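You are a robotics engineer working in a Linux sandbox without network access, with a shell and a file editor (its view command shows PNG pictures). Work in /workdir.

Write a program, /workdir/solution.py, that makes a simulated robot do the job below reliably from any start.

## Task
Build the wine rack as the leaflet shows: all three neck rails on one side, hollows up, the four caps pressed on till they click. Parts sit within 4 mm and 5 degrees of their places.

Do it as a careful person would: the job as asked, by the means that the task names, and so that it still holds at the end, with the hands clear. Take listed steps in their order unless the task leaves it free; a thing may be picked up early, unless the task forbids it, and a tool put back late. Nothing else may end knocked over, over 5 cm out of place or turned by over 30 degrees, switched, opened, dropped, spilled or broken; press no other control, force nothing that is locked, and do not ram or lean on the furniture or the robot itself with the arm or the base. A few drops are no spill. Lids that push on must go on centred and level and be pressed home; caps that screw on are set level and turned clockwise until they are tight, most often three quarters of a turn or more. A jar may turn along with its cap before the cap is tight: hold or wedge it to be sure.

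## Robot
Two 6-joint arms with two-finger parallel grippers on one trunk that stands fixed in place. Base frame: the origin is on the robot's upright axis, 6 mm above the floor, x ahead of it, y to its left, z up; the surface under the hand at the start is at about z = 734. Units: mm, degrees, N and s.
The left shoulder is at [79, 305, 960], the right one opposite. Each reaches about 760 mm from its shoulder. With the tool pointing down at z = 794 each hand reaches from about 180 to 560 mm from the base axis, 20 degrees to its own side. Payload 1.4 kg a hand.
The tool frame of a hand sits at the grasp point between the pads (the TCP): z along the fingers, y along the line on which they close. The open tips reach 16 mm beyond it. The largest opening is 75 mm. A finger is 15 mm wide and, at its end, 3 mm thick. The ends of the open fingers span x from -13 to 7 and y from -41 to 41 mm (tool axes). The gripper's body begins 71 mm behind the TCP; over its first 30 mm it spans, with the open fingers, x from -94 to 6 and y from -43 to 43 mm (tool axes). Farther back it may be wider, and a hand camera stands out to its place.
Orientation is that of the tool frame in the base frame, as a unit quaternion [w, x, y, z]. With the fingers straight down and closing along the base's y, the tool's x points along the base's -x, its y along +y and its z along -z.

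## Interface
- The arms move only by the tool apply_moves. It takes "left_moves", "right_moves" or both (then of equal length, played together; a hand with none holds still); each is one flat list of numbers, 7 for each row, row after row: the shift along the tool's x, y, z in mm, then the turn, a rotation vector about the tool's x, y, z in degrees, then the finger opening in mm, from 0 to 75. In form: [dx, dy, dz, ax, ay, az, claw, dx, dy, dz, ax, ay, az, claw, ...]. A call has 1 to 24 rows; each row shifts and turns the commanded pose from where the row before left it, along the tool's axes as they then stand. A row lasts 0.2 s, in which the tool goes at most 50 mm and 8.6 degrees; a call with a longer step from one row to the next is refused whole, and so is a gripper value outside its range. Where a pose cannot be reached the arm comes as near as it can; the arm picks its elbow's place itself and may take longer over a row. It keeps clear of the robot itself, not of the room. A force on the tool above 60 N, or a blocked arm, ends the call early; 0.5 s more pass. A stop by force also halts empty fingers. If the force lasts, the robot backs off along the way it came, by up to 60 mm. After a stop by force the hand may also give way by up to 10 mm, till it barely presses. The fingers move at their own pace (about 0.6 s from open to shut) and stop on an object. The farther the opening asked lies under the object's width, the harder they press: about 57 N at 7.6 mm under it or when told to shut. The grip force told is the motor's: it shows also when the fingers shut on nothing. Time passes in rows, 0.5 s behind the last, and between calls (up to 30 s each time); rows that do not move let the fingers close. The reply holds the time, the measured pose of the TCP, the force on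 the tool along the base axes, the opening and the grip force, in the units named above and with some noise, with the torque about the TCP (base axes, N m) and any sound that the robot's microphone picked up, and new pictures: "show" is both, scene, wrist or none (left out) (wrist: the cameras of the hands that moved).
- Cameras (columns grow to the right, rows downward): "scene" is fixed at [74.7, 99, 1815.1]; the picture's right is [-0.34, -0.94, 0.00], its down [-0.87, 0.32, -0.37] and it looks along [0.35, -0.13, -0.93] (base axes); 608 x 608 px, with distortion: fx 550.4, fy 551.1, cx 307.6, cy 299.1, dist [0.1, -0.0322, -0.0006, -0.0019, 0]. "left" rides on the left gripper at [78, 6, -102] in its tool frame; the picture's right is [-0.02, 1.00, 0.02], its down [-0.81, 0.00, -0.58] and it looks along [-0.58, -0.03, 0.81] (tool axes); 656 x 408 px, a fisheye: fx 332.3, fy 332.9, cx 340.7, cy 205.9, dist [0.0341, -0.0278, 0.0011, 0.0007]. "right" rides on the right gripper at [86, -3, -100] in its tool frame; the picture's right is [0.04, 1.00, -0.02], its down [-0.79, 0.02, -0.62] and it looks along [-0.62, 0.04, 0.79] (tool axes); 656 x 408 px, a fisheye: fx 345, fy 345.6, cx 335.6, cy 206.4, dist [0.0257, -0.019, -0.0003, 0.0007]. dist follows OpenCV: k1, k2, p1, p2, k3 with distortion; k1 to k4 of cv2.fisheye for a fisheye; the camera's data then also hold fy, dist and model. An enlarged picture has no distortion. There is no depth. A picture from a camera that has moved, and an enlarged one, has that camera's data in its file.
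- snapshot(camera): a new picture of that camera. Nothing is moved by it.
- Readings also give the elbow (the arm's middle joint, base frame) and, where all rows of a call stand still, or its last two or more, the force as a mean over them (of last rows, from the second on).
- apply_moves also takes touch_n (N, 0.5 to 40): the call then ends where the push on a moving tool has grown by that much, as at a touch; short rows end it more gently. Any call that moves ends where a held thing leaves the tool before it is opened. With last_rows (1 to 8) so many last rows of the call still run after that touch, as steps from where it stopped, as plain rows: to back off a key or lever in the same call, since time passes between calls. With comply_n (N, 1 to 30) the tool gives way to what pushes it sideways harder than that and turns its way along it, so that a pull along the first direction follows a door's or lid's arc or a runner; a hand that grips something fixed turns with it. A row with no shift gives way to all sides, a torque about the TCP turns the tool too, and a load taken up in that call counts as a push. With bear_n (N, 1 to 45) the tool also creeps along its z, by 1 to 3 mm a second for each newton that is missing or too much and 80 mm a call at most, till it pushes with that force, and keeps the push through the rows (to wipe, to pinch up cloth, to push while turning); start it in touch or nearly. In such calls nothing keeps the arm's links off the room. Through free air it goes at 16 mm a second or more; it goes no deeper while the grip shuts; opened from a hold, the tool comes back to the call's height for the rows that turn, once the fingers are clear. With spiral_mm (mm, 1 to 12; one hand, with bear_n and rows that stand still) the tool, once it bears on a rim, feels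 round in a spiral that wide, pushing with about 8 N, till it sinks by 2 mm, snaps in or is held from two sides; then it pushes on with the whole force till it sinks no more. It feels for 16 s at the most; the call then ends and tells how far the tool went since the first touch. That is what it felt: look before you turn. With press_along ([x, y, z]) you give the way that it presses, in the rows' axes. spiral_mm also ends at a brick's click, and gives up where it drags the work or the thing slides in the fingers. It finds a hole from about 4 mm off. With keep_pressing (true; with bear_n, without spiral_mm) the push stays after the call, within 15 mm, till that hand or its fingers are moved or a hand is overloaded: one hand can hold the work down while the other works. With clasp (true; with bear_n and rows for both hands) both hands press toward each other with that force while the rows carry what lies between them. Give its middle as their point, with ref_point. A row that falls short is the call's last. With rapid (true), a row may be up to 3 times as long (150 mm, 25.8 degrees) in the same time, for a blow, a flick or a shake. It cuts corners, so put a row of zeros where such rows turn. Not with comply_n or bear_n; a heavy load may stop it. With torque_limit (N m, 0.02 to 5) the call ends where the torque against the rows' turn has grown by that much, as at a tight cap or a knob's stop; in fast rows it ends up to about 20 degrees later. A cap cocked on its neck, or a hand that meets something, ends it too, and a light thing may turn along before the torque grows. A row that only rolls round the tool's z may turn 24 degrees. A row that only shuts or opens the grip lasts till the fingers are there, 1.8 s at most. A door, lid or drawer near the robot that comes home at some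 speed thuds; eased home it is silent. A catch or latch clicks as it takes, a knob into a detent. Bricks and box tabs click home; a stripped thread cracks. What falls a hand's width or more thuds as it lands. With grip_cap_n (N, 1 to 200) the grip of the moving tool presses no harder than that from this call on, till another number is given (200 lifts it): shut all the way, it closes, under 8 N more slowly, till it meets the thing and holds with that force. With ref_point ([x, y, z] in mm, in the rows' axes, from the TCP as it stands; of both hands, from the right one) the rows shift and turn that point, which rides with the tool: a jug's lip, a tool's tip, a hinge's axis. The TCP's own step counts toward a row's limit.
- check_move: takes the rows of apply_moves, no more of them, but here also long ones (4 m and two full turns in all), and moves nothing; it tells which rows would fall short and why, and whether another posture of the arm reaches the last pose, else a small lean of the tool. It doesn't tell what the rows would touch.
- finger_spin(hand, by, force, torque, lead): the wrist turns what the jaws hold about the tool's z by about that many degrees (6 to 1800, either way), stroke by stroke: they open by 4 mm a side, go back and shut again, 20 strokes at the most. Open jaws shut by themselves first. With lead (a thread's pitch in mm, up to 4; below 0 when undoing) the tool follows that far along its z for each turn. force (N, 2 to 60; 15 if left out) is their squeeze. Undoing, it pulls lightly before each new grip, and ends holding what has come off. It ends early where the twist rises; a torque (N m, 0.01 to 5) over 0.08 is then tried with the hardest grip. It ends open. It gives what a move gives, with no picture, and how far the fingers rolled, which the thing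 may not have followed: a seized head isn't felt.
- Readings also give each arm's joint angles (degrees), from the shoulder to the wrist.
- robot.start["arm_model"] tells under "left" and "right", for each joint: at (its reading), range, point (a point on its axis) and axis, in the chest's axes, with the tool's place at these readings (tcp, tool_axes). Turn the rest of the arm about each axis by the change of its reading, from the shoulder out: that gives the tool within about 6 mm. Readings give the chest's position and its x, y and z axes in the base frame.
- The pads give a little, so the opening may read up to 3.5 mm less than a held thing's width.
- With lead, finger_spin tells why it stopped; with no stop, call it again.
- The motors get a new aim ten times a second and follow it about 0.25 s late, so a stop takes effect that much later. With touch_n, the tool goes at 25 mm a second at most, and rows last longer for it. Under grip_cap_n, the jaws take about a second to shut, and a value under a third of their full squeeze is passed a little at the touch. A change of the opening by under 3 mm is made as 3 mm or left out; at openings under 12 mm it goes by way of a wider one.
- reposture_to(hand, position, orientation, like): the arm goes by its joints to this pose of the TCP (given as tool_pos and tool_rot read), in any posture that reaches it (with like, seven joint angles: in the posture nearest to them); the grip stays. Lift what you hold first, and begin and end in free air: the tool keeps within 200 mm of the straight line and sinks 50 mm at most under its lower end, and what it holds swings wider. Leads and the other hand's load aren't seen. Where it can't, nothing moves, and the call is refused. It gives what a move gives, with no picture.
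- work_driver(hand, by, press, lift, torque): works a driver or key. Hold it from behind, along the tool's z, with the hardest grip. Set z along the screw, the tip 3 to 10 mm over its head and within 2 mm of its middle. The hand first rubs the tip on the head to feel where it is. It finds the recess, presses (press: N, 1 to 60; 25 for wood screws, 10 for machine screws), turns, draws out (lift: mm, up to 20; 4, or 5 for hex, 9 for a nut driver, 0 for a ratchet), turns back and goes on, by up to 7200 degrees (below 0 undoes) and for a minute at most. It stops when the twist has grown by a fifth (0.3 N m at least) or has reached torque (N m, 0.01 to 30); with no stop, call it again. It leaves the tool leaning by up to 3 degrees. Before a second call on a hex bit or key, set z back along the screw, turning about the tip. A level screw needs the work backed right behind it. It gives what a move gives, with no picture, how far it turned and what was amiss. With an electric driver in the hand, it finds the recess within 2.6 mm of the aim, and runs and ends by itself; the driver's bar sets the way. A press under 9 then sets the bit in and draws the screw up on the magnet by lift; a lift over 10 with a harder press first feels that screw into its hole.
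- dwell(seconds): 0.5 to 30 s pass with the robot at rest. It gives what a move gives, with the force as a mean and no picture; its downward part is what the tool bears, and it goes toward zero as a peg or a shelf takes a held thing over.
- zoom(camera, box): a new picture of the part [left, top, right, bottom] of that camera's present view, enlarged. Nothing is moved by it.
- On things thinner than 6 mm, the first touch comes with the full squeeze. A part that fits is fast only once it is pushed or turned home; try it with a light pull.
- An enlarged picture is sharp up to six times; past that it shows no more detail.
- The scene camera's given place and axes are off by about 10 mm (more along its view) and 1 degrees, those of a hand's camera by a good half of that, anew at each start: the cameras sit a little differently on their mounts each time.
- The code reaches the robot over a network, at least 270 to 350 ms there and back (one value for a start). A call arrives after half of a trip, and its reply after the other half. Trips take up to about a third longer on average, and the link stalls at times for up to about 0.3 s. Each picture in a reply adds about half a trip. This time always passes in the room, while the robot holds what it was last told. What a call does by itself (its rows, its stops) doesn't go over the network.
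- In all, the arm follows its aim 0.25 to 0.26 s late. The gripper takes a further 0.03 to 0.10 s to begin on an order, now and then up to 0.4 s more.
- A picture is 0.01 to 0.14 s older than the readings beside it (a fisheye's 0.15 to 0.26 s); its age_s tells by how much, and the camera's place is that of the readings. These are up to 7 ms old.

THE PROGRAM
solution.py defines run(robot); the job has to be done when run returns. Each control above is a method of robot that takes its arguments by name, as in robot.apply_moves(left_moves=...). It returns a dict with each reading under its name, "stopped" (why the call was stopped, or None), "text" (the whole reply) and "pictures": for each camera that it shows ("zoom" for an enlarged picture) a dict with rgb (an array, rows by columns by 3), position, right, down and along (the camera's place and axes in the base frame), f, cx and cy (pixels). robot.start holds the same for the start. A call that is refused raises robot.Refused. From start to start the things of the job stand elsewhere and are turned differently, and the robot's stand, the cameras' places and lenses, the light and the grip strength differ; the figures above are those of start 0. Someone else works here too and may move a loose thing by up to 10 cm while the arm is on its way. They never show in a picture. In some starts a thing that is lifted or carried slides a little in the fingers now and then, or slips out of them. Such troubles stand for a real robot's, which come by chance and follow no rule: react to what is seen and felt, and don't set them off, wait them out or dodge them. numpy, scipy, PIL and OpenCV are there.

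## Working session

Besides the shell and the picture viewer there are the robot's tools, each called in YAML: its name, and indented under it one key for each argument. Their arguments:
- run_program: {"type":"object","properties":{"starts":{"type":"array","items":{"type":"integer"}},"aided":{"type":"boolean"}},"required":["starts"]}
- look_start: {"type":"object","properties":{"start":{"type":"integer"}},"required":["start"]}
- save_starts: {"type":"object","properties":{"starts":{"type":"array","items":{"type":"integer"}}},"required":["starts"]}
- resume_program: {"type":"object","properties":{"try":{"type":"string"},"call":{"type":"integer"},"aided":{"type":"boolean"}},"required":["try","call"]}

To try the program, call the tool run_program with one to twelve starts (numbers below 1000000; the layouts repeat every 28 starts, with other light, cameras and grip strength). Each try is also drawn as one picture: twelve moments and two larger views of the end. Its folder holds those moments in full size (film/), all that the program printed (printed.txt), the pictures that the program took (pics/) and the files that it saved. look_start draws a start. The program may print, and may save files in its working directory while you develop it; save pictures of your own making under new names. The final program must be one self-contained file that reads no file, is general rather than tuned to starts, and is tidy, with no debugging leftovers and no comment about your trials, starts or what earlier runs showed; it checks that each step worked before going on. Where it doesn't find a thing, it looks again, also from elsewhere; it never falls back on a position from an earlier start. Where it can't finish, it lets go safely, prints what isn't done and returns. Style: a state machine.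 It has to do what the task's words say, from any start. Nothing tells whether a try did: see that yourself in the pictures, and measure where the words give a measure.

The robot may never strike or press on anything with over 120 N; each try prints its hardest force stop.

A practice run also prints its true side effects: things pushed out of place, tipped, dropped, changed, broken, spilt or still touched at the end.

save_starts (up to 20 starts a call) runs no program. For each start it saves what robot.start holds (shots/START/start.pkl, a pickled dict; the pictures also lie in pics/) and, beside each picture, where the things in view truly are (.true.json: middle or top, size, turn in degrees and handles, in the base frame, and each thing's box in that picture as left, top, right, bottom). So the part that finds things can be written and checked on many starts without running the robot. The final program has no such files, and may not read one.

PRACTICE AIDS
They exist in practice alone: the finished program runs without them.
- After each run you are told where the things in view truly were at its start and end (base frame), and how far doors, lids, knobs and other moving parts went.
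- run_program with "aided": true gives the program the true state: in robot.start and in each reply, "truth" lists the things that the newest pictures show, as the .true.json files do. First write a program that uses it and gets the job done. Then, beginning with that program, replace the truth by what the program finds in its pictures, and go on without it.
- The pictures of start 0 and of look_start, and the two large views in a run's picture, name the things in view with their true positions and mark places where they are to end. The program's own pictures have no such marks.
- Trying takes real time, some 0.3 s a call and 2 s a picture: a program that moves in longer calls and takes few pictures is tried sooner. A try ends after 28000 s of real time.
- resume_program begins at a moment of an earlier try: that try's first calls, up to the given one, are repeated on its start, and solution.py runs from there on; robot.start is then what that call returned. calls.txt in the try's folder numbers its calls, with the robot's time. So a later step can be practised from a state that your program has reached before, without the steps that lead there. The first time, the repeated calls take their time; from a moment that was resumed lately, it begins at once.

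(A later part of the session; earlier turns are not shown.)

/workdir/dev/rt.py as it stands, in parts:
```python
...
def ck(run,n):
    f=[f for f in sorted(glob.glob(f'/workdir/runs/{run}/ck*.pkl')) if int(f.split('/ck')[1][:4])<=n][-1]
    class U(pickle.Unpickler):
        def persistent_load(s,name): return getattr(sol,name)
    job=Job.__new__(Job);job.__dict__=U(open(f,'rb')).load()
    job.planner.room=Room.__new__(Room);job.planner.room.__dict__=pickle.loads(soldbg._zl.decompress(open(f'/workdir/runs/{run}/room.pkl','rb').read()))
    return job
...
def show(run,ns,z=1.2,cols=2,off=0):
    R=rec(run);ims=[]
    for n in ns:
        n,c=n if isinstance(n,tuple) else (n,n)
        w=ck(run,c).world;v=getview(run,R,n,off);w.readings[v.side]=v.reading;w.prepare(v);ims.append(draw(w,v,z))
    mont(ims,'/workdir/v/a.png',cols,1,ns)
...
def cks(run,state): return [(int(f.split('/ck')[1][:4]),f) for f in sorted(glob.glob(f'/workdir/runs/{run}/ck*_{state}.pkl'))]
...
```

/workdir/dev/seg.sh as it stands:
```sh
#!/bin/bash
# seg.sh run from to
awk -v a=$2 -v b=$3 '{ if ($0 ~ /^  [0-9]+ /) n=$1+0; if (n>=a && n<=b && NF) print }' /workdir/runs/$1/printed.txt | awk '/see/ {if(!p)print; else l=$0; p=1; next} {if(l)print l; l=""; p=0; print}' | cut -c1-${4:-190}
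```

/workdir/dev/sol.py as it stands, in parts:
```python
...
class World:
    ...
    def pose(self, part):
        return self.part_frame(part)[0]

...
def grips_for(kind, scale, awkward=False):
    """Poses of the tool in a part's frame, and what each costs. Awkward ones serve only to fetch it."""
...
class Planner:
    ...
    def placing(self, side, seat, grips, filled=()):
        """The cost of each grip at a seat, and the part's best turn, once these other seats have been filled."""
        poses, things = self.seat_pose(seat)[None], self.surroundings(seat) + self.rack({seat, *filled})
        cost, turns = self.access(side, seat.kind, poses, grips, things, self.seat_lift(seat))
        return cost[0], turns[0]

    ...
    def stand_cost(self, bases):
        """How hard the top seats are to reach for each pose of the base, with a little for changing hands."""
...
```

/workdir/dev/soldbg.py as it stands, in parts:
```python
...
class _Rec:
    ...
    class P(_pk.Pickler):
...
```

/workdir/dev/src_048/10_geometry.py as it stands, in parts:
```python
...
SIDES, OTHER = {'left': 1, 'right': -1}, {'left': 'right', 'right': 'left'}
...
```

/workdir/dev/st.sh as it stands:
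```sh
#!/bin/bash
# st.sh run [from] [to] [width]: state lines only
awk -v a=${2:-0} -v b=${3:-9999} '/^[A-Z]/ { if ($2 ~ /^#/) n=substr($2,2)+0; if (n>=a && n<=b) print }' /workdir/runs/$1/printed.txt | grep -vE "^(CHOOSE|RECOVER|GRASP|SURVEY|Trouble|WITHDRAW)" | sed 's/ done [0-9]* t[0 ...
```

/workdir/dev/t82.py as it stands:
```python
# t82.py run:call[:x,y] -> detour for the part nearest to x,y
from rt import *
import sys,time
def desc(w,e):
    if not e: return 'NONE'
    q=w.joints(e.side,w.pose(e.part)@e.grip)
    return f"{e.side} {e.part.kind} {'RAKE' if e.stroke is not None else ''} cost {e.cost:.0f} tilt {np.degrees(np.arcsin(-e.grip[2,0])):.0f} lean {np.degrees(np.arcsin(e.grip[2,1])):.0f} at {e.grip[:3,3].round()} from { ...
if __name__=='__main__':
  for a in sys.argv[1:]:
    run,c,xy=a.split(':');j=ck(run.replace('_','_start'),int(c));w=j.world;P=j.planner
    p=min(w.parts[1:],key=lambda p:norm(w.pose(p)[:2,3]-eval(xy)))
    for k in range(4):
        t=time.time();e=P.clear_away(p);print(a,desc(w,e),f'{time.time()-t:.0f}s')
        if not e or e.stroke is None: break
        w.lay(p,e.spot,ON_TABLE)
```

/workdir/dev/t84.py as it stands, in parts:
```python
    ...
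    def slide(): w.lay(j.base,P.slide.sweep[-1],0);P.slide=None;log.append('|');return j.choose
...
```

```bash
cd /workdir; cat src/80_job.py
```

```text
# ---------------------------------------------------------------- the job

# Poses from which the left hand overlooks the table: x, y, z, yaw, tilt.
SURVEY = [(260, 330, 985, 0, 0), (250, 360, 985, 60, 0), (350, 350, 980, 70, 0), (400, 340, 970, 0, 3),
          (420, 150, 980, -25, 12), (280, 130, 985, -20, 0), (340, 150, 980, -90, 0), (300, 340, 980, -80, 0)]
LOOKOUTS = {side: [tool_pose(*np.multiply(pose, (1, sign, 1, sign, 1))) for pose in SURVEY]
            for side, sign in SIDES.items()}
MAX_SURVEYS = 3
MAX_TROUBLES = 12       # since the last part went in
HARDEST_PRESS, LONGEST_LAG = 48, 95
NUDGES = (.3, -2.2, 2.8)    # of the aim at a peg after so many misses: toward the camera, which tells depth least well


class Job:
    """The state machine. Each state is a method that does its step, checks it and gives the next state."""

    def __init__(self, robot):
        self.world = World(read_poses(robot.start))
        self.arms = Arms(robot, self.world)
        self.steps = leaflet()
        self.seats = sum(self.steps, [])
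        self.planner = self.base = self.errand = None
        self.last_seen, self.troubles = [], 0
        self.sorted = self.planned = self.rack_astray = False

    def run(self, state):
        while state:
            try:
                state = state()
            except Exception as trouble:    # whatever goes wrong, the hands must end empty and clear
                print(f'Trouble: {trouble}.')
                self.troubles += 1
                if not self.planner:
                    state = self.survey if self.troubles < MAX_SURVEYS else self.report
                elif self.troubles < MAX_TROUBLES + 4:
                    state = self.recover
                else:
                    state = self.give_up if self.troubles < MAX_TROUBLES + 8 else self.report

    # ------------------------------------------------------------ helpers

    def view(self, side):
        view = self.arms.view(side)
        self.world.prepare(view)
        return view

    def track(self, view, *parts):
        """Fits the world to a view, and notes whether the rack has gone astray. Tells how well each part agrees."""
        rack_in_view = self.world.agreement(view)[self.base][0] > 150
        agreement = self.world.track(view, [self.base, *parts] if rack_in_view else [*parts])
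        if rack_in_view:
            self.rack_astray = agreement[self.base][1] < .5
        return agreement

    def look(self, side, part, wary=False):
        """Takes a picture. Tells whether the part shows where it should.

        A rail that sits askew in the fingers would jam on its pegs, so a wary look asks more of one.
        """
        share = self.track(self.view(side), part)[part][1]
        return share > (.7 if wary and part.kind in RAILS else .45 if part.holder == side else .55)

    def overlook(self, target):
        """Takes an empty hand to where it sees this point. Tells which hand."""
        side, pose = self.planner.lookout(target)
        self.park(OTHER[side])
        self.travel(side, pose)
        self.arms.set_fingers(75, side)
        return side

    def confirm(self, side, part):
        """Tells whether a part shows where it should, from here or else from another place."""
        return self.look(side, part) or self.look(self.overlook(self.world.top(part)), part)

    def travel(self, side, goal, held=None):
        self.arms.follow(side, self.planner.way(side, goal, self.arms.gap(side), held))

    def park(self, side):
        if miss(self.world.readings[side], PARKED[side]) > 20:
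            self.travel(side, self.world.hand_frame(side, PARKED[side])[0])

    def reach_for(self, side, part, grip, shut=False):
        """Brings the hand before a part. Tells whether that is still there."""
        if shut:
            self.park(side)     # it may still straddle a peg
        self.arms.set_fingers(0 if shut else opening_for(part.kind, self.world.scale), side)
        self.travel(side, backed_off(self.world.pose(part) @ grip, 50, part.kind in BY_PEG))
        return self.look(side, part)

    def straddle(self, side, part, grip):
        """Brings the fingers to either side of a part. Leaning ones close in early, to stay off the table."""
        def before(distance):
            return backed_off(self.world.pose(part) @ grip, distance, part.kind in BY_PEG or distance < 10)

        arms, lean = self.arms, lean_of(grip)
        arms.steer(side, before(50), 4)
        arms.steer(side, before(36), 2)
        if (lean > 1 or part.kind == 'cap') and not self.look(side, part):
            raise Trouble(f'the {part.kind} does not show between the fingers')
        if lean > 1:
            arms.steer(side, before(30), 1.5)
            arms.steer(side, before(17), 2)
        arms.steer(side, before(5), 2)
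        if lean > 1:
            _, width, _, top = np.multiply(HOLDS[part.kind], self.world.scale)
            arms.set_fingers(min(arms.opening[side], width + 4 + top * lean / 100), side)
        arms.steer(side, before(0))
        if norm((self.world.hand(side) - before(0))[:3, 3]) > 6:
            raise Trouble(f'the fingers do not get to the {part.kind}')

    def goal(self):
        """The pose in which the errand leaves its part."""
        errand = self.errand
        return (self.planner.seat_pose(errand.seat) if errand.spot is None else errand.spot) @ errand.turn

    def over_goal(self, height):
        """The pose of the hand that holds the part so high over its goal."""
        return shift(z=height) @ self.goal() @ self.world.grip(self.errand.part)

    def height(self):
        return self.world.pose(self.errand.part)[2, 3] - self.goal()[2, 3]

    def holding(self):
        return self.arms.gap(self.errand.side) > .7 * HOLDS[self.errand.part.kind][1]

    def forget(self, part):
        """Has a part that is not where it should be searched for."""
        self.last_seen.append(self.world.pose(part)[:2, 3])
        self.world.parts.remove(part)
        self.planned = False
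        self.troubles += 1
        return self.choose

    def lose(self, part):
        self.arms.set_fingers(opening_for(part.kind, self.world.scale), self.errand.side)
        return self.forget(part)

    # ------------------------------------------------------------ states

    def survey(self):
        """Pictures the table from above with each hand in turn; after a failure, from somewhat other places."""
        arms, views = self.arms, []
        world = self.world = arms.world = World(read_poses(arms.reply))
        arms.swing('right', PARKED['right'])
        for side, sign in SIDES.items():
            for pose in LOOKOUTS[side]:
                arms.swing(side, shift(*self.troubles * np.array([8, -12 * sign, -12])) @ pose)
                views.append(arms.view(side))
            for pose in (LOOKOUTS[side][0], PARKED[side]):
                arms.swing(side, pose)
        calibrate_cameras(world, views)
        self.base = find_base(world, views)
        if not self.base:
            raise Trouble('the base does not show')
        find_parts(world, views)
        for view in views:
            world.observe(view)     # which places the views well enough for the less clear parts
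        self.planner = Planner(world, find_parts(world, views), self.steps)
        for side, reading in read_poses(arms.reply).items():
            world.moved(side, reading)
        return self.choose

    def plan(self):
        if not self.sorted:
            sort_uprights(self.world)
        if not any(seat.part for seat in self.seats):
            self.planner.plan_slide()
        self.sorted = self.planned = True
        return self.choose

    def choose(self):
        planner, self.errand = self.planner, None
        if not planner.open_seats() or self.troubles >= MAX_TROUBLES:
            return self.finish
        if self.rack_astray:
            return self.find_rack
        if any(part.doubt >= 1 for part in self.world.parts):
            return self.check
        if lacking(self.world, KIT):
            return self.search
        self.last_seen = []
        upset = [part for part in self.world.loose() if part.kind in FALLEN or lies_aslant(part.anchor)]
        self.errand = next(filter(None, map(planner.clear_away, upset)), None)
        if self.errand:
            return self.reach
        if not self.planned:
            return self.plan
        if planner.slide and not planner.slide.blockers:
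            return self.slide_base
        self.errand = planner.clear_away(planner.slide.blockers[0]) if planner.slide else planner.next_errand()
        return self.reach if self.errand else self.make_room

    def make_room(self):
        """No part that is due can be fetched: one of them gets a closer look, and a neighbour is moved away."""
        world, planner, kinds = self.world, self.planner, [seat.kind for seat in self.planner.open_seats()]
        due = [part for part in world.loose() if proper(part.kind) in kinds]
        part = world.random.choice(planner.slide.blockers if planner.slide else due)
        part.doubt = 1
        self.errand = next(filter(None, map(planner.clear_away, planner.neighbours(part))), None)
        if not self.errand:
            raise Trouble(f'the {part.kind} cannot be fetched')
        self.troubles += 1
        return self.reach

    def check(self):
        """Takes a close look at the loose part that is most in doubt."""
        part = max(self.world.parts, key=lambda part: part.doubt)
        self.troubles += .5
        part.doubt = 0
        shows = self.confirm(self.overlook(self.world.top(part)), part)
        part.doubt = 0
        return self.choose if shows else self.forget(part)

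    def slide_base(self):
        arms, world, base, slide = self.arms, self.world, self.base, self.planner.slide
        self.park('right')
        for side in SIDES:
            if not self.reach_for(side, base, slide.grips[side]) or miss(world.pose(base), slide.sweep[0]) > 25:
                raise Trouble('the base is not where it was')
            self.straddle(side, base, slide.grips[side])
        arms.set_fingers(0, *SIDES)
        if min(map(arms.gap, SIDES)) < PEG_RADIUS:
            raise Trouble('the fingers missed a peg of the base')
        poses = np.array(between(world.pose(base), flat(slide.sweep[-1], world.table), 8))
        arms.send({side: arms.reading_at(side, poses @ slide.grips[side]) for side in SIDES})
        arms.relax(*SIDES)
        arms.set_fingers(opening_for('base', world.scale), *SIDES)
        world.lay(base, poses[-1], 6 * ON_TABLE)
        self.planner.slide = None
        for side in SIDES:
            arms.move(side, shift(z=50) @ world.hand(side))
            self.look(side, base)
        self.park('right')
        return self.choose

    def reach(self):
        side, part = self.errand.side, self.errand.part
        planned, raking = self.world.pose(part), self.errand.stroke is not None
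        self.park(OTHER[side])
        shows = self.reach_for(side, part, self.errand.grip, raking)
        if not shows or norm((self.world.pose(part) - planned)[:3, 3]) > 12:
            return self.lose(part)
        return self.choose if self.rack_astray else self.rake if raking else self.grasp

    def rake(self):
        side, part, hook = self.errand.side, self.errand.part, self.errand.grip
        self.straddle(side, part, hook)
        self.arms.move(side, shift(*self.errand.stroke) @ self.world.pose(part) @ hook, 4)
        self.world.lay(part, self.goal(), 6 * ON_TABLE)
        return self.withdraw

    def grasp(self):
        arms, world, side, part, grip = self.arms, self.world, self.errand.side, self.errand.part, self.errand.grip
        self.straddle(side, part, grip)
        arms.set_fingers(0, side)
        if not self.holding():
            raise Trouble(f'the fingers missed the {part.kind}')
        down = world.hand(side)
        world.attach(part, side, inv(squared(part.kind, inv(world.pose(part)) @ down)))
        world.loosen(part, np.array([1, .3, 1, .5, 1, .5]) + lean_of(grip) / 10, down)
        arms.move(side, shift(z=HOVER) @ down, 6)
        if not self.look(side, part):
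            arms.move(side, down, 3)
            return self.lose(part)
        if part.kind in BY_PEG:
            arms.move(side, shift(z=40) @ down, 6)
        return self.carry

    def carry(self):
        errand = self.errand
        goal = self.over_goal(self.planner.seat_lift(errand.seat) if errand.spot is None else HOVER)
        if errand.part.kind in RAILS:
            goal = self.planner.raised(errand.side, goal, errand.part)
        self.travel(errand.side, goal, errand.part)
        shows = self.look(errand.side, errand.part, wary=errand.part.troubles < 2)
        if errand.spot is not None:
            return self.set_down
        if not shows or self.rack_astray:
            raise Trouble(f'the {errand.part.kind} or the rack does not show where it should')
        return self.insert

    def set_down(self):
        """Lowers the part till it rests. If it meets something too soon, other spots get a chance."""
        for height in (2 * HOVER, HOVER + 2, 6, 3, -1.5):
            if self.height() > height + 1 and self.arms.lag(self.errand.side) < BLOCKED_LAG:
                self.arms.move(self.errand.side, self.over_goal(height), 3)
        if self.height() > 8 and self.errand.part.troubles < 5:
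            raise Trouble(f'something lies where the {self.errand.part.kind} was to be put down')
        return self.stand_up if self.errand.turn[2, 2] < .99 else self.release

    def stand_up(self):
        """Lets go of a part that had fallen over. A bar settles as the finger is drawn from under it."""
        arms, world, side, part = self.arms, self.world, self.errand.side, self.errand.part
        shape = SHAPES[part.kind]
        arms.move(side, self.over_goal(-4), 3)
        world.lay(part, flat(world.pose(part) @ scaled(shape.pose, world.scale), world.table), 4 * ON_TABLE)
        part.kind = shape.before
        arms.set_fingers(arms.gap(side) + 12, side)
        arms.move(side, shift(*-24 * unit(world.hand(side)[:2, 2])) @ world.hand(side), 3)
        return self.withdraw

    def insert(self):
        arms, world, side, part, seat = self.arms, self.world, self.errand.side, self.errand.part, self.errand.seat
        top = seat.depth * world.scale
        arms.steer(side, self.over_goal(top + 7), 3)
        arms.steer(side, self.over_goal(top + 3), 1.5)
        if not self.look(side, part) or self.rack_astray:
            raise Trouble(f'the {seat.kind} does not show over its place')
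        nudge = shift(*NUDGES[self.errand.misses % len(NUDGES)] * unit(world.hand(side)[:2, 0]))
        arms.steer(side, nudge @ self.over_goal(top + 2))
        start, above, arms.clicked = world.pose(part), arms.command[side], False
        lag = inv(world.readings[side]) @ above
        for height in np.linspace(top - 7, -2, round(top / 12) + (seat.kind != 'cap')):
            goal = arms.reading_at(side, nudge @ self.over_goal(height)) @ lag
            arms.send({side: between(arms.command[side], goal, 3)})
            if arms.clicked:
                break
            limit, strayed = min(height + 8, top - 3), norm((world.pose(part) - start)[:2, 3]) > 5.5
            stuck = self.height() > limit and (arms.force(side)[2] > 7 or seat.kind == 'cap')
            if stuck and not strayed:
                arms.relax(side)    # which lets a part slide off the peg's chamfer
            if strayed or stuck and self.height() > limit:
                self.errand.misses += 1
                arms.send({side: between(arms.command[side], above, 3)})
                raise Trouble(f'the {seat.kind} does not go on')
        return self.press if seat.kind == 'cap' else self.release

    def press(self):
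        arms, side = self.arms, self.errand.side
        eased = shift(z=-np.clip(self.height(), 0, 3)) @ arms.command[side]
        for _ in range(16):
            strained = arms.force(side)[2] > HARDEST_PRESS or arms.lag(side) > LONGEST_LAG
            if arms.clicked or strained or self.height() < -25:
                break
            arms.bear_down(side, 4)
        arms.send({side: between(arms.command[side], eased, 5)})
        if not arms.clicked:
            self.troubles += 1
            raise Trouble('the cap did not click')
        return self.release

    def release(self):
        arms, world, side, part, seat = self.arms, self.world, self.errand.side, self.errand.part, self.errand.seat
        seated = self.errand.spot is None
        if seated and not arms.clicked:
            if not self.look(side, part) or miss(world.pose(part), self.goal()) > 11:
                raise Trouble(f'the {part.kind} is not in its place')
        arms.relax(side)
        arms.set_fingers(max(arms.gap(side) + 8, opening_for(part.kind, world.scale)), side)
        arms.clicked = False
        if seated:
            world.attach(part, self.base, seat.anchor @ self.errand.turn)
            world.loosen(part, (.3, .3, 1, .2, .2, .1))
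            seat.part = part
        else:
            world.lay(part, flat(world.pose(part), world.table), 2 * ON_TABLE)
            if self.planner.slide and part in self.planner.slide.blockers:
                self.planner.slide.blockers.remove(part)
        return self.withdraw

    def withdraw(self):
        side, part, seated = self.errand.side, self.errand.part, self.errand.spot is None
        distance = 36 if part.kind in RAILS else 22
        self.arms.move(side, backed_off(self.world.hand(side), distance, seated or part.kind in BY_PEG))
        if not self.confirm(side, part):
            self.errand.seat.part = None
            return self.lose(part)
        part.detours += not seated
        self.troubles = 0 if seated else self.troubles + (part.detours > 3)
        return self.choose

    def recover(self):
        """Stops all pushing. A part that is still held is tried again, and now and then put down to be taken anew."""
        arms, world, errand = self.arms, self.world, self.errand
        self.rack_astray |= max(map(arms.lag, SIDES)) > CAUGHT_LAG
        arms.relax(*SIDES)
        if not errand:
            for side in SIDES:
                if arms.opening[side] == 0:
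                    arms.set_fingers(opening_for('base', world.scale), side)
                    self.rack_astray = True
            self.planned = False
            return self.choose
        side, part = errand.side, errand.part
        part.troubles += 1
        if arms.opening[side] > 0 and part.holder != side:
            return self.choose
        if part.holder != side or not self.holding():
            return self.lose(part)
        if arms.clicked:
            return self.release
        if norm((world.pose(part) - self.goal())[:2, 3]) < 25:
            for _ in range(3):
                rise = self.planner.seat_lift(errand.seat) - self.height()
                if rise > 4:
                    arms.move(side, shift(z=rise) @ world.hand(side), 4)
        shows = self.look(side, part, wary=True) and not self.rack_astray
        if not shows or errand.spot is not None or part.troubles % 3 == 0 or self.troubles >= MAX_TROUBLES:
            self.errand = self.planner.detour(part, errand.seat) or errand
        return self.carry

    def find_rack(self):
        """Looks at the rack from new places till it has shown twice where it is thought to be."""
        world, base, sightings = self.world, self.base, 0
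        self.troubles += .5
        for _ in range(6):
            before = world.pose(base)
            view = self.view(self.overlook(carry(before, (0, 0, BOARD + RAIL))))
            sightings = (sightings + 1) * (world.track(view, [base])[base][1] > .6)
            if sightings == 2:
                self.rack_astray = self.planned = False
                return self.choose
            if not sightings:
                empty = copy.copy(world)
                empty.parts = world.loose()
                pose = guess_base(empty, view)[1]
                world.lay(base, pose @ turn('z', 180 * (pose[:3, 0] @ before[:3, 0] < 0)), 8 * ON_TABLE)
                if world.observe(view)[base][1] < .5:
                    world.lay(base, flat(before, world.table), 8 * ON_TABLE)
        raise Trouble('the rack is not to be seen')

    def search(self):
        """Looks for lacking parts wherever bare table hasn't shown yet, at first where they were or their like is."""
        world, room, views = self.world, self.planner.room, []
        points = np.dstack([MAP, np.full(MAP.shape[:2], world.table + 10)])
        likely = (room.rim > 0) & (room.tall > 0) & (MAP[..., 0] > 150) & (world.distance(points, world.resting()) > 10)
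        hints = self.last_seen or places_of(world, [kind for kind in KIT if lacking(world, (kind,))])
        for radius in np.geomspace(20, 300, 10):
            cover = cover_map(world, views, 4) if views else np.nan
            weight = likely * np.where(room.holder > 0, np.nan_to_num(cover, nan=.1), .02)
            weight *= 1e-9 + sum(np.exp(-norm(MAP - place) / radius) for place in hints)
            target = world.random.choice(points.reshape(-1, 3), p=weight.ravel() / weight.sum())
            try:
                views.append(self.view(self.overlook(target)))
            except Trouble:
                self.arms.relax(*SIDES)
                continue
            self.track(views[-1])
            if self.rack_astray or any(part.doubt >= 1 for part in world.parts):
                return self.choose
            if len(views) > 1:
                find_parts(world, views, room)
            if not lacking(world, KIT):
                return self.choose
        self.troubles += MAX_TROUBLES // 2
        raise Trouble('a part is not to be seen')

    def finish(self):
        for side in SIDES:
            self.park(side)
        return self.report

    def give_up(self):
        """Lowers whatever is still held till it rests on something, and lets go of it."""
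        arms, world = self.arms, self.world
        arms.relax(*SIDES)
        for side in SIDES:
            if arms.opening[side] == 0:
                while arms.lag(side) < FREE_LAG and world.hand(side)[2, 3] > world.table + 18:
                    arms.move(side, shift(z=-6) @ world.hand(side))
                arms.set_fingers(arms.gap(side) + 16, side)
                arms.move(side, shift(z=60) @ world.hand(side))
        return self.finish

    def report(self):
        empty = Counter(seat.kind for seat in self.seats if not seat.part)
        listing = ', '.join(f'{n} x {kind}' for kind, n in empty.items())
        print(f'Not fitted: {listing}.' if empty else 'The rack is built.')


def run(robot):
    job = Job(robot)
    job.run(job.survey)
```

```bash
cd /workdir/dev; cat t94.py; echo ----; cat t84.py; echo ----; cat rt.py; ls ../runs/048_289* | head -30; ./st.sh 048_289 0 130 160 | head -40
```

```text
from rt import *
P=pickle.load(open(sys.argv[1],'rb'));w=P.world
print(w.scale,w.pose(w.parts[0])[:3,3],np.degrees(np.arctan2(*w.pose(w.parts[0])[1::-1,0])))
for p in w.loose(): T=w.pose(p);print(p.kind,T[:3,3],np.degrees(np.arctan2(T[1,0],T[0,0])).round(),p.troubles,p.detours)
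for s in P.open_seats():
    g,c=grips_for(s.kind,w.scale);print(s.kind,P.seat_pose(s)[:3,3])
    for side in SIDES:
        pl=P.placing(side,s,g)[0];i=np.argsort(pl+c)[:4];print(side,(pl+c)[i],np.degrees(np.arcsin(-g[i,2,0])),g[i,0,3])
        for p in w.loose():
            if p.kind==s.kind: print('  holds',[round(x[0]) for x in P.holds(side,p,w.resting(but=p))],[round(x[0]) for x in P.holds(side,p,[])])
----
# planner Monte-Carlo with one slip-out and one push: t84.py seed layouts...
from t82 import *
import traceback
L={}
for r in sorted(glob.glob('/workdir/runs/0[2345]*_start*')):
    k,n=r.split('/')[-1].split('_start')
    if (int(k) in(28,32,33,37) or int(k)>=40) and glob.glob(r+'/ck003[5-9]_choose.pkl') and (k,n) not in(('040','226'),('032','197'),('032','202'),('032','198')): L.setdefault(int(n)%28,[]).append(r.split('/')[-1])
def tiltof(g): return round(np.degrees(np.arcsin(np.clip(-g[2,0],-1,1)))),round(np.degrees(np.arcsin(g[2,1]))),round(g[0,3])
def sim(lay,seed):
    rng=np.random.default_rng([lay,seed]);run=L[lay][-1-seed%len(L[lay])];j=ck(run,39);w=j.world;P=j.planner;log=[];t=time.time();j.last_seen=[];w.random=np.random.default_rng(seed)
    S=dict(rails=0,n=0,slip=rng.integers(1,8),push=rng.integers(1,22))
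    def sethand(h,T): w.readings[h]=links_at(h,w.joints(h,T))[6]
    def free(p,T,m):
        pts=carry(T,part_balls(p.kind,w.scale)[:,:3])
        return min(w.distance(pts,w.resting(but=p)).min(),*(on_map(v,pts).min() for v in(P.room.holder,P.room.tall,P.room.rim)))>SHAPES[p.kind].size[1]/2*w.scale+m
    def reach():
        e=j.errand;p=e.part;k=p.kind;T=w.pose(p)@e.grip;o=opening_for(k,w.scale);lift=P.seat_lift(e.seat) if e.spot is None else 11;T0=w.pose(p);S['n']+=1
        if S['n']>70: raise RuntimeError('loop')
        O=OTHER[e.side]
        if miss(w.readings[O],PARKED[O])>20: P.way(O,w.hand_frame(O,PARKED[O])[0],o);w.readings[O]=PARKED[O]
        P.way(e.side,backed_off(T,50,k in BY_PEG),o*(e.stroke is None));sethand(e.side,backed_off(T,50,k in BY_PEG))
        if S['n']>=S['push'] and k not in UPRIGHTS:
            for _ in range(50):
                a=rng.uniform(0,6.3);N=shift(*rng.uniform(20,100)*np.array([np.cos(a),np.sin(a)]))@T0
                if free(p,N,5) and N[0,3]>min(190,T0[0,3]) and min(norm(N[:2,3]-f[:2]) for f in FOOT.values())<650:
                    S['push']=99;log.append(f'PUSH({k},{N[:2,3].round()})');w.lay(p,N,0);j.planned=False;j.troubles+=1;return j.choose
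        log.append(f"{'' if e.spot is None else '~'}{k[0]}{e.side[0].upper()}{e.cost:.0f}" if e.cost>16 or e.spot is not None else '.')
        if e.stroke is not None: log[-1]='RAKE'+k[0];w.lay(p,e.spot,0)
        else:
            g=squared(k,e.grip);sethand(e.side,shift(z=40 if k in UPRIGHTS else 11)@T);w.attach(p,e.side,inv(g));S['rails']+=k in RAILS
            if S['rails']==S['slip'] and k in RAILS:
                sethand(e.side,shift(z=60)@T if np.isfinite(w.joints(e.side,shift(z=60)@T)).all() and lean_of(e.grip)<20 else backed_off(T,50,False));w.lay(p,T0,0)
                for _ in range(50):
                    p.kind=rng.choice(['','fallen ','fallen ','upturned '],p=[.3,.3,.3,.1])+k;p.kind=str(p.kind);N=shift(*rng.normal(0,15,2))@T0@turn('z',rng.normal(0,5)+180*rng.integers(2))
                    if free(p,N,1): w.lay(p,N,0);break
                else: p.kind=k
                log.append(f'SLIP({p.kind},{w.pose(p)[:2,3].round()})');j.planned=False;j.troubles+=2;p.troubles=p.detours=0;return j.choose
            try: P.way(e.side,shift(z=lift)@j.goal()@g,o-15,p)
            except Trouble: w.lay(p,T0,0);log.append('CARRY');raise
            G=j.goal()
            if e.spot is None: w.attach(p,j.base,e.seat.anchor@e.turn);e.seat.part=p
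            elif e.turn[2,2]<.99: w.lay(p,flat(G@scaled(SHAPES[k].pose,w.scale),w.table),0);p.kind=SHAPES[k].before
            else:
                w.lay(p,flat(G,w.table),0)
                if P.slide and p in P.slide.blockers: P.slide.blockers.remove(p)
            sethand(e.side,backed_off(G@g,25,e.spot is None or k in BY_PEG))
        p.detours+=e.spot is not None;j.troubles=0 if e.spot is None else j.troubles+(p.detours>3);return j.choose
    def slide(): w.lay(j.base,P.slide.sweep[-1],0);P.slide=None;log.append('|');return j.choose
    def check():
        for p in w.parts: p.doubt=0
        j.troubles+=.5;return j.choose
    j.reach,j.slide_base,j.check,j.finish=reach,slide,check,None;st=j.choose
    try:
        while st:
            try: st=st()
            except Trouble as x:
                log.append('!'+str(x)[-14:].replace(' ','_'));j.troubles+=1;st=j.choose
                if j.errand: j.errand.part.troubles+=1
                else: j.planned=False
    except Exception as x: log.append('EXC '+repr(x)+str([f.name for f in traceback.extract_tb(x.__traceback__)][-3:]))
    ok=not P.open_seats()
    if not ok: pickle.dump(P,open(f'/tmp/fail{lay}_{seed}.pkl','wb'))
    log=[l for i,l in enumerate(log) if l=='.' or l!=log[i-1]]
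    print('ok  ' if ok else 'FAIL',lay,seed,f'{time.time()-t:.0f}s',' '.join(log).replace(' .','.')[:260],flush=True)
if __name__=='__main__':
    for lay in map(int,sys.argv[2:]): sim(lay,int(sys.argv[1]))
----
# tools for runs made with the debug tail
from tools import *
import glob,soldbg,sol
from PIL import Image
np.set_printoptions(suppress=True,precision=2,linewidth=200,floatmode='maxprec')
def rec(run):
    st,R=pickle.load(open(f'/workdir/runs/{run}/rec.pkl','rb'));return {r[0]:r for r in R}
def ck(run,n):
    f=[f for f in sorted(glob.glob(f'/workdir/runs/{run}/ck*.pkl')) if int(f.split('/ck')[1][:4])<=n][-1]
    class U(pickle.Unpickler):
        def persistent_load(s,name): return getattr(sol,name)
    job=Job.__new__(Job);job.__dict__=U(open(f,'rb')).load()
    job.planner.room=Room.__new__(Room);job.planner.room.__dict__=pickle.loads(soldbg._zl.decompress(open(f'/workdir/runs/{run}/room.pkl','rb').read()))
    return job
def getview(run,R,n,off=0):
    r=R[n][3];side=list(r['pictures'])[0]
    fs=sorted(glob.glob(f'/workdir/runs/{run}/pics/*.png'),key=lambda f:int(f.split('/')[-1].split('_')[0]));ks=[k for k in R if R[k][3]['pictures']]
    f=fs[ks.index(n)-len(ks)];assert side in f
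    return View(side,{**r['pictures'][side],'rgb':np.array(Image.open(f).convert('RGB'))},r)
def show(run,ns,z=1.2,cols=2,off=0):
    R=rec(run);ims=[]
    for n in ns:
        n,c=n if isinstance(n,tuple) else (n,n)
        w=ck(run,c).world;v=getview(run,R,n,off);w.readings[v.side]=v.reading;w.prepare(v);ims.append(draw(w,v,z))
    mont(ims,'/workdir/v/a.png',cols,1,ns)
def raw(f):
    class U(pickle.Unpickler):
        def persistent_load(s,name): return getattr(sol,name)
    return U(open(f,'rb')).load()
def cks(run,state): return [(int(f.split('/ck')[1][:4]),f) for f in sorted(glob.glob(f'/workdir/runs/{run}/ck*_{state}.pkl'))]
def runs(p): return [r.split('/')[-1] for r in sorted(glob.glob(f'/workdir/runs/{p}*'))]
def drawf(w,v,z=1.5,box=None):
    o=w.outline(v);off,tr=v.edges_across(o.uv,o.direction,3);f=((np.abs(off)<1.3)&(tr>.2)).any(1)
    im=drawo(v.rgb,o.uv[f],o.direction[f],z)
    for u in o.uv[~f]: cv2.circle(im,tuple(((u+.5)*z).astype(int)),2,(255,0,0),-1)
    return im if box is None else np.ascontiguousarray(im[int(box[1]*z):int(box[3]*z),int(box[0]*z):int(box[2]*z)])
def refit(run,n,c=None):
    R=rec(run);j=ck(run,c or n-1);w=j.world;v=getview(run,R,n);w.moved(v.side,v.reading);w.prepare(v);w.loosen(j.base,ON_TABLE);w.observe(v);return w,v,j
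def resurvey(run):
    st,R=pickle.load(open(f'/workdir/runs/{run}/rec.pkl','rb'));R={r[0]:r for r in R}
    w=World({s:read_pose(st,s) for s in SIDES});V=[getview(run,R,n) for n in R if n<=37 and R[n][3]['pictures']]
    calibrate_cameras(w,V);base=find_base(w,V)
    if not base: return None,None,R
    room=find_parts(w,V)
    for v in V: w.observe(v)
    for s in SIDES: w.moved(s,read_pose(R[37][3],s))
    return w,room,R
def gauge(w,run):
    T,s=truth(int(run.split('start')[1]))
    P=np.array([places_of(w,k).mean(0) for k in (RAILS,('base',),UPRIGHTS)]);Q=np.array([np.mean([t[:2,3] for k,t in T if k in ks],0) for ks in (RAILS,('base',),UPRIGHTS)])
    p,q=(P-P.mean(0))@[1,1j],(Q-Q.mean(0))@[1,1j];a=np.degrees(np.angle((q*p.conj()).sum()))
    return np.r_[Q.mean(0)-P.mean(0),T[0][1][2,3]+.8-w.table,a]ls: cannot access '../runs/048_289*': No such file or directory
bash: ./st.sh: Permission denied
```

```bash
cd /workdir/dev; bash st.sh 048_start289 0 130 160 | head -40; ls ../runs/048_start289/ck* | head -30
```

```text
PLAN #45 
REACH #45 right side tie cost 1 tilt 10 lean 0 at [-3.4 0.0 19.3] from [339.8 -87.6 740.2] to spot [518.6 -474.1 740.2]
CARRY #57 
SET_DOWN #62 
RELEASE #65 
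SLIDE_BASE #69 
REACH #104 left neck rail cost 3 tilt 0 lean 0 at [-4.2 0.0 23.4] from [373.8 375.3 740.7] to seat [459.6 110.8 759.1]
CARRY #114 
INSERT #119 
../runs/048_start289/ck0045_choose.pkl
../runs/048_start289/ck0051_grasp.pkl
../runs/048_start289/ck0062_set_down.pkl
../runs/048_start289/ck0069_choose.pkl
../runs/048_start289/ck0104_choose.pkl
../runs/048_start289/ck0108_grasp.pkl
../runs/048_start289/ck0119_insert.pkl
../runs/048_start289/ck0137_choose.pkl
../runs/048_start289/ck0141_grasp.pkl
../runs/048_start289/ck0153_set_down.pkl
../runs/048_start289/ck0162_choose.pkl
../runs/048_start289/ck0166_grasp.pkl
../runs/048_start289/ck0182_set_down.pkl
../runs/048_start289/ck0191_choose.pkl
../runs/048_start289/ck0199_grasp.pkl
../runs/048_start289/ck0211_set_down.pkl
../runs/048_start289/ck0218_choose.pkl
../runs/048_start289/ck0225_grasp.pkl
../runs/048_start289/ck0236_insert.pkl
../runs/048_start289/ck0253_choose.pkl
../runs/048_start289/ck0262_grasp.pkl
../runs/048_start289/ck0273_insert.pkl
../runs/048_start289/ck0285_choose.pkl
../runs/048_start289/ck0289_grasp.pkl
../runs/048_start289/ck0301_insert.pkl
../runs/048_start289/ck0312_choose.pkl
../runs/048_start289/ck0316_grasp.pkl
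../runs/048_start289/ck0325_insert.pkl
../runs/048_start289/ck0337_choose.pkl
../runs/048_start289/ck0340_grasp.pkl
```

```bash
cd /workdir/dev; cat > t95.py <<'E'
from rt import *
run=sys.argv[1]
for n,f in cks(run,'choose')[:3]+cks(run,'choose')[3::5]+cks(run,'choose')[-1:]:
    j=ck(run,n);w=j.world;P=j.planner;B=P.slide.sweep[-1] if P.slide else w.pose(j.base)
    out=[]
    for s in P.steps[-1]:
        g,c=grips_for('cap',w.scale)
        out.append(tuple(int(min((P.placing(side,s,g)[0]+c).min(),999)) for side in SIDES))
    print(n,B[:3,3].round(),np.degrees(np.arctan2(B[1,0],B[0,0])).round(),round(w.scale,3),P.stand_cost(B[None]).round(),out)
E
python t95.py 048_start289; sed -n 1,200p ../src/10_geometry.py
```

```text
45 [368.  42. 740.] 109.0 1.022 [10.] [(4, 1), (2, 1), (1, 999), (2, 1)]
69 [368.  42. 740.] 109.0 1.022 [10.] [(4, 1), (2, 1), (1, 999), (2, 1)]
104 [398.  57. 741.] 131.0 1.022 [1008.] [(999, 999), (4, 1), (1, 999), (3, 1)]
137 [427.  53. 741.] 131.0 1.021 [1009.] [(999, 999), (4, 1), (1, 999), (2, 1)]
285 [427.  53. 741.] 131.0 1.021 [1009.] [(999, 999), (4, 1), (1, 999), (2, 1)]
430 [427.  53. 741.] 131.0 1.021 [1009.] [(999, 999), (4, 1), (1, 999), (2, 1)]
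592 [427.  53. 741.] 131.0 1.021 [1009.] [(999, 999), (4, 1), (1, 999), (2, 1)]
778 [427.  54. 742.] 131.0 1.02 [1009.] [(999, 999), (999, 1), (1, 999), (2, 1)]
826 [427.  53. 742.] 131.0 1.02 [1009.] [(999, 999), (4, 1), (1, 999), (2, 1)]
837 [427.  53. 742.] 131.0 1.02 [1009.] [(999, 999), (4, 1), (1, 999), (2, 1)]
850 [427.  53. 742.] 131.0 1.02 [1009.] [(999, 999), (4, 1), (1, 999), (2, 1)]
855 [427.  52. 742.] 131.0 1.02 [1009.] [(999, 999), (4, 1), (1, 999), (2, 1)]
# ---------------------------------------------------------------- rigid motions

X, Y, Z = np.eye(3)
RAD = np.pi / 180
inv = np.linalg.inv


def norm(v):
    return np.linalg.norm(v, axis=-1)


def unit(v):
    return v / (norm(v)[..., None] + 1e-12)


def shift(x=0., y=0., z=0.):
    """Translation; arrays give a stack of poses."""
    p = np.stack(np.broadcast_arrays(x, y, z), -1)
    T = np.tile(np.eye(4), p.shape[:-1] + (1, 1))
    T[..., :3, 3] = p
    return T


def turn(axis, angle):
    """Rotation about 'x', 'y' or 'z'; an array of angles gives a stack of poses."""
    i, j = {'x': (1, 2), 'y': (2, 0), 'z': (0, 1)}[axis]
    c, s = np.cos(np.radians(angle)), np.sin(np.radians(angle))
    T = np.tile(np.eye(4), np.shape(angle) + (1, 1))
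    T[..., i, i], T[..., i, j], T[..., j, i], T[..., j, j] = c, -s, s, c
    return T


def twist(v):
    """Pose from a shift and a rotation vector."""
    T = shift(*v[:3])
    T[:3, :3] = Rotation.from_rotvec(v[3:], degrees=True).as_matrix()
    return T


def untwist(T):
    return np.r_[T[:3, 3], Rotation.from_matrix(T[:3, :3]).as_rotvec(degrees=True)]


def carry(T, points):
    """The points moved by a pose, or by each of a stack of poses."""
    origin = T[:3, 3] if T.ndim == 2 else T[..., None, :3, 3]
    return np.asarray(points, float) @ np.swapaxes(T[..., :3, :3], -1, -2) + origin


def between(a, b, step):
    """Poses on the straight way from a (left out) to b, at most step mm or step / 5 degrees apart."""
    motion = untwist(inv(a) @ b)
    n = int(max(norm(motion[:3]), 5 * norm(motion[3:])) / step) + 1
    return [a @ twist(motion * (i + 1) / n) for i in range(n)]


def flat(T, z=None):
    """The pose laid level, at its own height or at this one."""
    return shift(*T[:2, 3], T[2, 3] if z is None else z) @ turn('z', np.degrees(np.arctan2(T[1, 0], T[0, 0])))


def scaled(T, scale):
    return shift(*(scale - 1) * T[:3, 3]) @ T


def adjoint(T):
    """Maps a small motion in the frame T (mm, degrees) to a screw of the base frame."""
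    R, A = T[:3, :3], np.zeros((6, 6))
    A[:3, :3], A[3:, 3:] = R, R * RAD
    A[:3, 3:] = np.cross(T[:3, 3], R.T).T * RAD
    return A


def grid(*axes):
    """All combinations of the given values, as one flat array for each axis."""
    return [a.ravel() for a in np.meshgrid(*axes, indexing='ij')]


def in_batches(function, items, size):
    """Applies a function to an array bit by bit, which saves memory."""
    return np.concatenate([[]] + [function(items[i:i + size]) for i in range(0, len(items), size)])


# ---------------------------------------------------------------- arm kinematics

SIDES, OTHER = {'left': 1, 'right': -1}, {'left': 'right', 'right': 'left'}
FOOT = {side: np.array([60., 300 * sign, 960]) for side, sign in SIDES.items()}
SHOULDER, UPPER_ARM, FOREARM, CRANK, WRIST = 20., 264., 252.24, 13.76, 74.
TOOL = np.array([44., 0, 166.3])
JOINT_LOW = np.array([-148., -88, 27, -88, -88, -118])
JOINT_HIGH = np.array([148., 118, 175, 88, 88, 118])
LINK_WEIGHTS = np.array([13.7, 9.8, 4.9, 9.8])
JOINT_TRAVEL = np.array([7, 7, 6, 4, 3, 2])     # about how many mm a degree of each joint moves the hand


def joints_for(side, T):
    """Joint angles that put the tool at T; NaN where the arm is too short."""
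    wrist = T[..., :3, 3] - T[..., :3, :3] @ TOOL - FOOT[side]
    azimuth = np.degrees(np.arctan2(wrist[..., 1], wrist[..., 0]))
    L = turn('z', -azimuth) @ T
    pitch = np.arctan2(L[..., 0, 2], L[..., 2, 2]) % (2 * np.pi)
    c, s = np.cos(pitch), np.sin(pitch)
    sway = np.arcsin(np.clip(L[..., 1, 2], -1, 1))
    roll = np.arctan2(s * L[..., 2, 1] - c * L[..., 0, 1], c * L[..., 0, 0] - s * L[..., 2, 0])
    r, z = norm(wrist[..., :2]) - SHOULDER - WRIST * s, wrist[..., 2] - WRIST * c
    cosine = (r * r + z * z - UPPER_ARM ** 2 - FOREARM ** 2) / (2 * UPPER_ARM * FOREARM)
    bend = np.arccos(np.where(np.abs(cosine) <= 1, cosine, np.nan))
    lift = np.arctan2(r, z) - np.arctan2(FOREARM * np.sin(bend), UPPER_ARM + FOREARM * np.cos(bend))
    elbow = bend + CRANK * RAD
    return np.degrees(np.stack([azimuth * RAD, lift, elbow, pitch - lift - elbow, -sway, roll], -1))


def links_at(side, q):
    """The frames of the six joints and of the tool for the joint angles q."""
    q = np.moveaxis(q, -1, 0)
    steps = [shift(*FOOT[side]) @ turn('z', q[0]), shift(SHOULDER) @ turn('y', q[1]),
             shift(z=UPPER_ARM) @ turn('y', q[2] - CRANK), shift(z=FOREARM) @ turn('y', q[3] + CRANK),
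             shift(z=WRIST) @ turn('x', q[4]), turn('z', q[5]), shift(*TOOL)]
    return list(itertools.accumulate(steps, np.matmul))


def joint_screws(links):
    """The screw by which a degree of each joint moves the hand, one to a column."""
    axes = [T[..., :3, i] * RAD for T, i in zip(links, (2, 1, 1, 1, 0, 2))]
    return np.stack([np.concatenate([np.cross(T[..., :3, 3], axis), axis], -1) for T, axis in zip(links, axes)], -1)


def weight_torques(links):
    """What the arm's own weight puts on joints 2 to 5, in N m."""
    points = [T[..., :3, 3] for T in links[1:5]]
    axes = [T[..., :3, i] for T, i in zip(links[1:], (1, 1, 1, 0))]
    masses = np.array([(points[0] + points[1]) / 2, (points[1] + points[2]) / 2,
                       points[3], points[3] + 60 * links[5][..., :3, 2]])
    moments = [np.tensordot(LINK_WEIGHTS[j:], masses[j:] - point, 1) for j, point in enumerate(points)]
    return np.stack([np.cross(moment, axis)[..., 2] / 1000 for moment, axis in zip(moments, axes)], -1)


def joint_room(q):
    """Degrees left to the nearest joint limit; negative if out of reach."""
    return np.nan_to_num(np.minimum(q - JOINT_LOW, JOINT_HIGH - q).min(-1), nan=-90)


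def tool_pose(x, y, z, yaw=0., tilt=0.):
    """Fingers down, the camera looking toward yaw, then the tips swung that way by tilt."""
    return shift(x, y, z) @ turn('z', yaw) @ turn('y', 180 - tilt)
```

```bash
cd /workdir/dev; bash seg.sh 048_start289 69 120 170; python - <<'E'
from rt import *
j=ck('048_start289',69);P=j.planner
for B in P.slide.sweep[[0,-1]]: print(B[:3,3].round(),np.degrees(np.arctan2(B[1,0],B[0,0])).round())
for s in SIDES: print(s,P.slide.grips[s][:3,3],(P.slide.sweep[0]@P.slide.grips[s])[:3,3],(P.slide.sweep[-1]@P.slide.grips[s])[:3,3])
E
```

```text
  69 r2 gap38.6 F[0.3 0.3 -1.2] grip[1.0 -1.2 -22.6 0.1 0.3 -0.0] 
    see base(0,0.80)[-0.3 0.4 0.5 -0.0 0.1 -0.0] side tie(536,0.96)[0.6 -1.0 0.7 0.0 -0.1 0.0] low: s1.0216
CHOOSE #69 done 0 t535 
SLIDE_BASE #69 done 0 t535 
  70 r16 gap38.6 F[-1.3 0.8 -2.3] 
  71 r16 gap38.6 F[2.8 -2.5 1.5] 
  72 r15 gap38.6 F[0.7 -2.5 1.5] 
  73 l4 gap28.3 F[0.9 0.1 0.1] 
  74 l11 gap28.3 F[-2.4 -1.4 0.2] 
  75 l11 gap28.3 F[-4.6 0.4 -0.5] 
  76 l11 gap28.3 F[-3.2 1.3 0.4] 
  77 l2 gap28.3 F[-2.4 1.1 0.3] 
    see base(781,0.98)[0.4 0.9 -0.4 -0.1 -0.1 0.2] low: s1.0216
  78 l4 gap28.3 F[0.7 0.4 1.6] 
  79 l6 gap28.3 F[-0.5 -0.1 2.2] 
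  80 l3 gap28.3 F[-1.0 0.0 1.8] 
  81 l3 gap28.3 F[2.8 -0.7 -1.3] 
  82 r4 gap28.6 F[-0.1 1.2 -1.2] 
  83 r16 gap28.6 F[-1.7 1.1 -0.6] 
  84 r15 gap28.6 F[-4.4 0.5 -1.5] 
  85 r15 gap28.6 F[0.1 0.6 2.5] 
  86 r15 gap28.6 F[0.3 -0.3 1.5] 
  87 r2 gap28.6 F[0.3 -0.1 1.2] 
    see base(595,0.77)[2.6 -0.6 -0.5 0.0 -0.2 0.2] low: n1(148,0.41) s1.0216
  88 r4 gap28.6 F[-0.8 -1.3 1.3] 
  89 r6 gap28.6 F[0.3 -0.2 1.7] 
  90 r3 gap28.6 F[1.9 1.5 0.1] 
  91 l4 gap11.8 F[-2.2 0.8 0.4] r4 gap11.8 F[0.4 -0.5 0.1] 
  92 l17 gap12.0 F[-5.7 5.0 0.2] r17 gap12.3 F[5.0 -9.6 3.2] 
  93 l16 gap12.0 F[-5.4 7.4 0.6] r16 gap12.3 F[4.3 -13.0 7.5] 
  94 l9 gap11.8 F[5.9 -0.5 0.1] 
  95 r9 gap12.3 F[2.2 -6.2 3.0] 
  96 l4 gap28.0 F[-1.2 0.7 0.1] r4 gap28.3 F[-1.1 -4.5 1.3] 
  97 l8 gap28.0 F[0.5 -0.3 -2.4] 
  98 l2 gap28.0 F[0.3 0.1 -1.5] 
    see base(809,0.19)[-10.1 -1.9 0.6 -0.0 0.1 4.3] low: b0(809,0.19) s1.0217
    see base(815,0.26)[4.5 -19.9 0.6 0.0 0.1 14.1] low: b0(815,0.26) s1.0217
  99 r7 gap28.3 F[0.3 0.6 -1.9] 
  100 r2 gap28.3 F[0.2 -0.3 -1.5] 
    see base(586,0.85)[5.7 0.4 0.5 -0.1 -0.1 0.8] low: s1.0215
  101 r15 gap28.3 F[-3.6 -3.2 -2.2] 
  102 r15 gap28.3 F[-0.1 0.8 -1.3] 
  103 r15 gap28.3 F[2.1 -2.6 1.8] 
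  104 r15 gap28.3 F[0.6 -0.8 0.5] 
CHOOSE #104 done 0 t642 
REACH #104 done 0 t650 left neck rail cost 3 tilt 0 lean 0 at [-4.2 0.0 23.4] from [373.8 375.3 740.7] to seat [459.6 110.8 759.1]
  105 l4 gap38.9 F[-1.0 0.7 -0.4] grip[173.7 -18.4 -78.5 3.3 -3.3 118.4] 
  106 l14 gap38.9 F[-1.9 -0.2 0.6] grip[81.0 -7.5 -72.6 1.7 -1.2 62.2] 
  107 l13 gap38.9 F[0.6 0.3 0.3] grip[-0.3 0.8 -50.9 0.0 -0.1 -0.2] 
  108 l2 gap38.9 F[0.7 0.1 0.0] grip[-0.4 0.8 -50.9 0.0 -0.1 -0.2] 
    see base(0,0.80)[0.9 -1.2 -0.1 -0.0 -0.0 0.1] neck rail(640,0.96)[1.3 0.5 0.1 -0.0 -0.0 0.1] low: s1.0215
GRASP #108 done 0 t666 
  109 l4 gap38.9 F[0.1 -0.2 2.0] grip[-0.6 -0.9 -36.9 0.0 -0.0 -0.1] 
  110 l6 gap38.9 F[0.0 -0.1 1.8] grip[-0.4 -0.8 -5.0 -0.1 0.1 0.1] 
  111 l3 gap38.9 F[-0.1 0.2 1.4] grip[0.0 0.5 0.0 0.0 -0.0 0.1] 
  112 l4 gap21.8 F[-0.9 -0.2 1.2] grip[-0.1 0.4 0.2 0.0 -0.0 0.0] 
  113 l4 gap21.8 F[0.2 0.7 -3.5] goal[-256.6 106.4 -8.9 -0.0 -0.0 136.4] 
  114 l2 gap21.8 F[0.3 0.5 -2.8] goal[-256.7 106.4 -8.9 -0.0 -0.0 136.4] 
    see base(0,0.80)[-0.0 0.3 0.1 0.0 -0.0 -0.1] neck rail(368,0.93)[0.3 0.0 -0.3 -0.0 -0.3 0.0] low: s1.0215
CARRY #114 done 0 t680 
  115 l13 gap21.8 F[-3.8 -0.6 -1.2] goal[-216.1 106.0 46.2 0.3 -0.7 113.2] 
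  116 l12 gap21.8 F[-6.8 0.2 -0.8] goal[-134.4 89.4 64.8 0.3 -0.6 72.3] 
  117 l12 gap21.8 F[-5.9 1.7 -1.6] goal[-53.9 48.1 80.1 0.3 -0.4 31.4] 
  118 l12 gap21.8 F[4.1 -1.6 -0.4] goal[-0.3 1.9 88.6 -0.0 -0.1 0.4] 
  119 l2 gap21.8 F[4.8 -2.1 -0.7] goal[-0.3 1.9 88.6 -0.0 -0.1 0.4] 
    see base(359,0.08)[-0.3 1.2 0.9 0.1 0.1 -0.1] neck rail(344,0.92)[-0.1 0.1 -4.6 0.1 -0.0 -0.0] low: b0(359,0.08) s1.0213
    see base(574,0.98)[-22.9 -17.6 0.8 0.1 0.1 -0.3] neck rail(344,0.92)[-0.1 0.1 -4.6 0.1 -0.0 -0.0] low: s1.0214
INSERT #119 done 0 t704 
  120 l6 gap21.8 F[-6.3 2.5 -1.3] goal[1.7 -0.1 67.3 0.4 -0.3 0.0] 
[427.  82. 740.] 157.0
[368.  42. 740.] 109.0
left [118.03 -78.79  51.29] [348.9  200.53 791.49] [404.38 179.38 791.49]
right [110.68  84.96  50.45] [292.18  46.75 790.65] [251.96 119.09 790.65]
```

```bash
cd /workdir/dev; python - <<'E'
from rt import *
show('048_start289',[(77,69),(87,69),(98,104),(100,104),(119,137)],z=1.0,cols=2)
E
grep -n -i "moved\|push" ../runs/048_start289/*.txt | head
```

```text
(no output)
```

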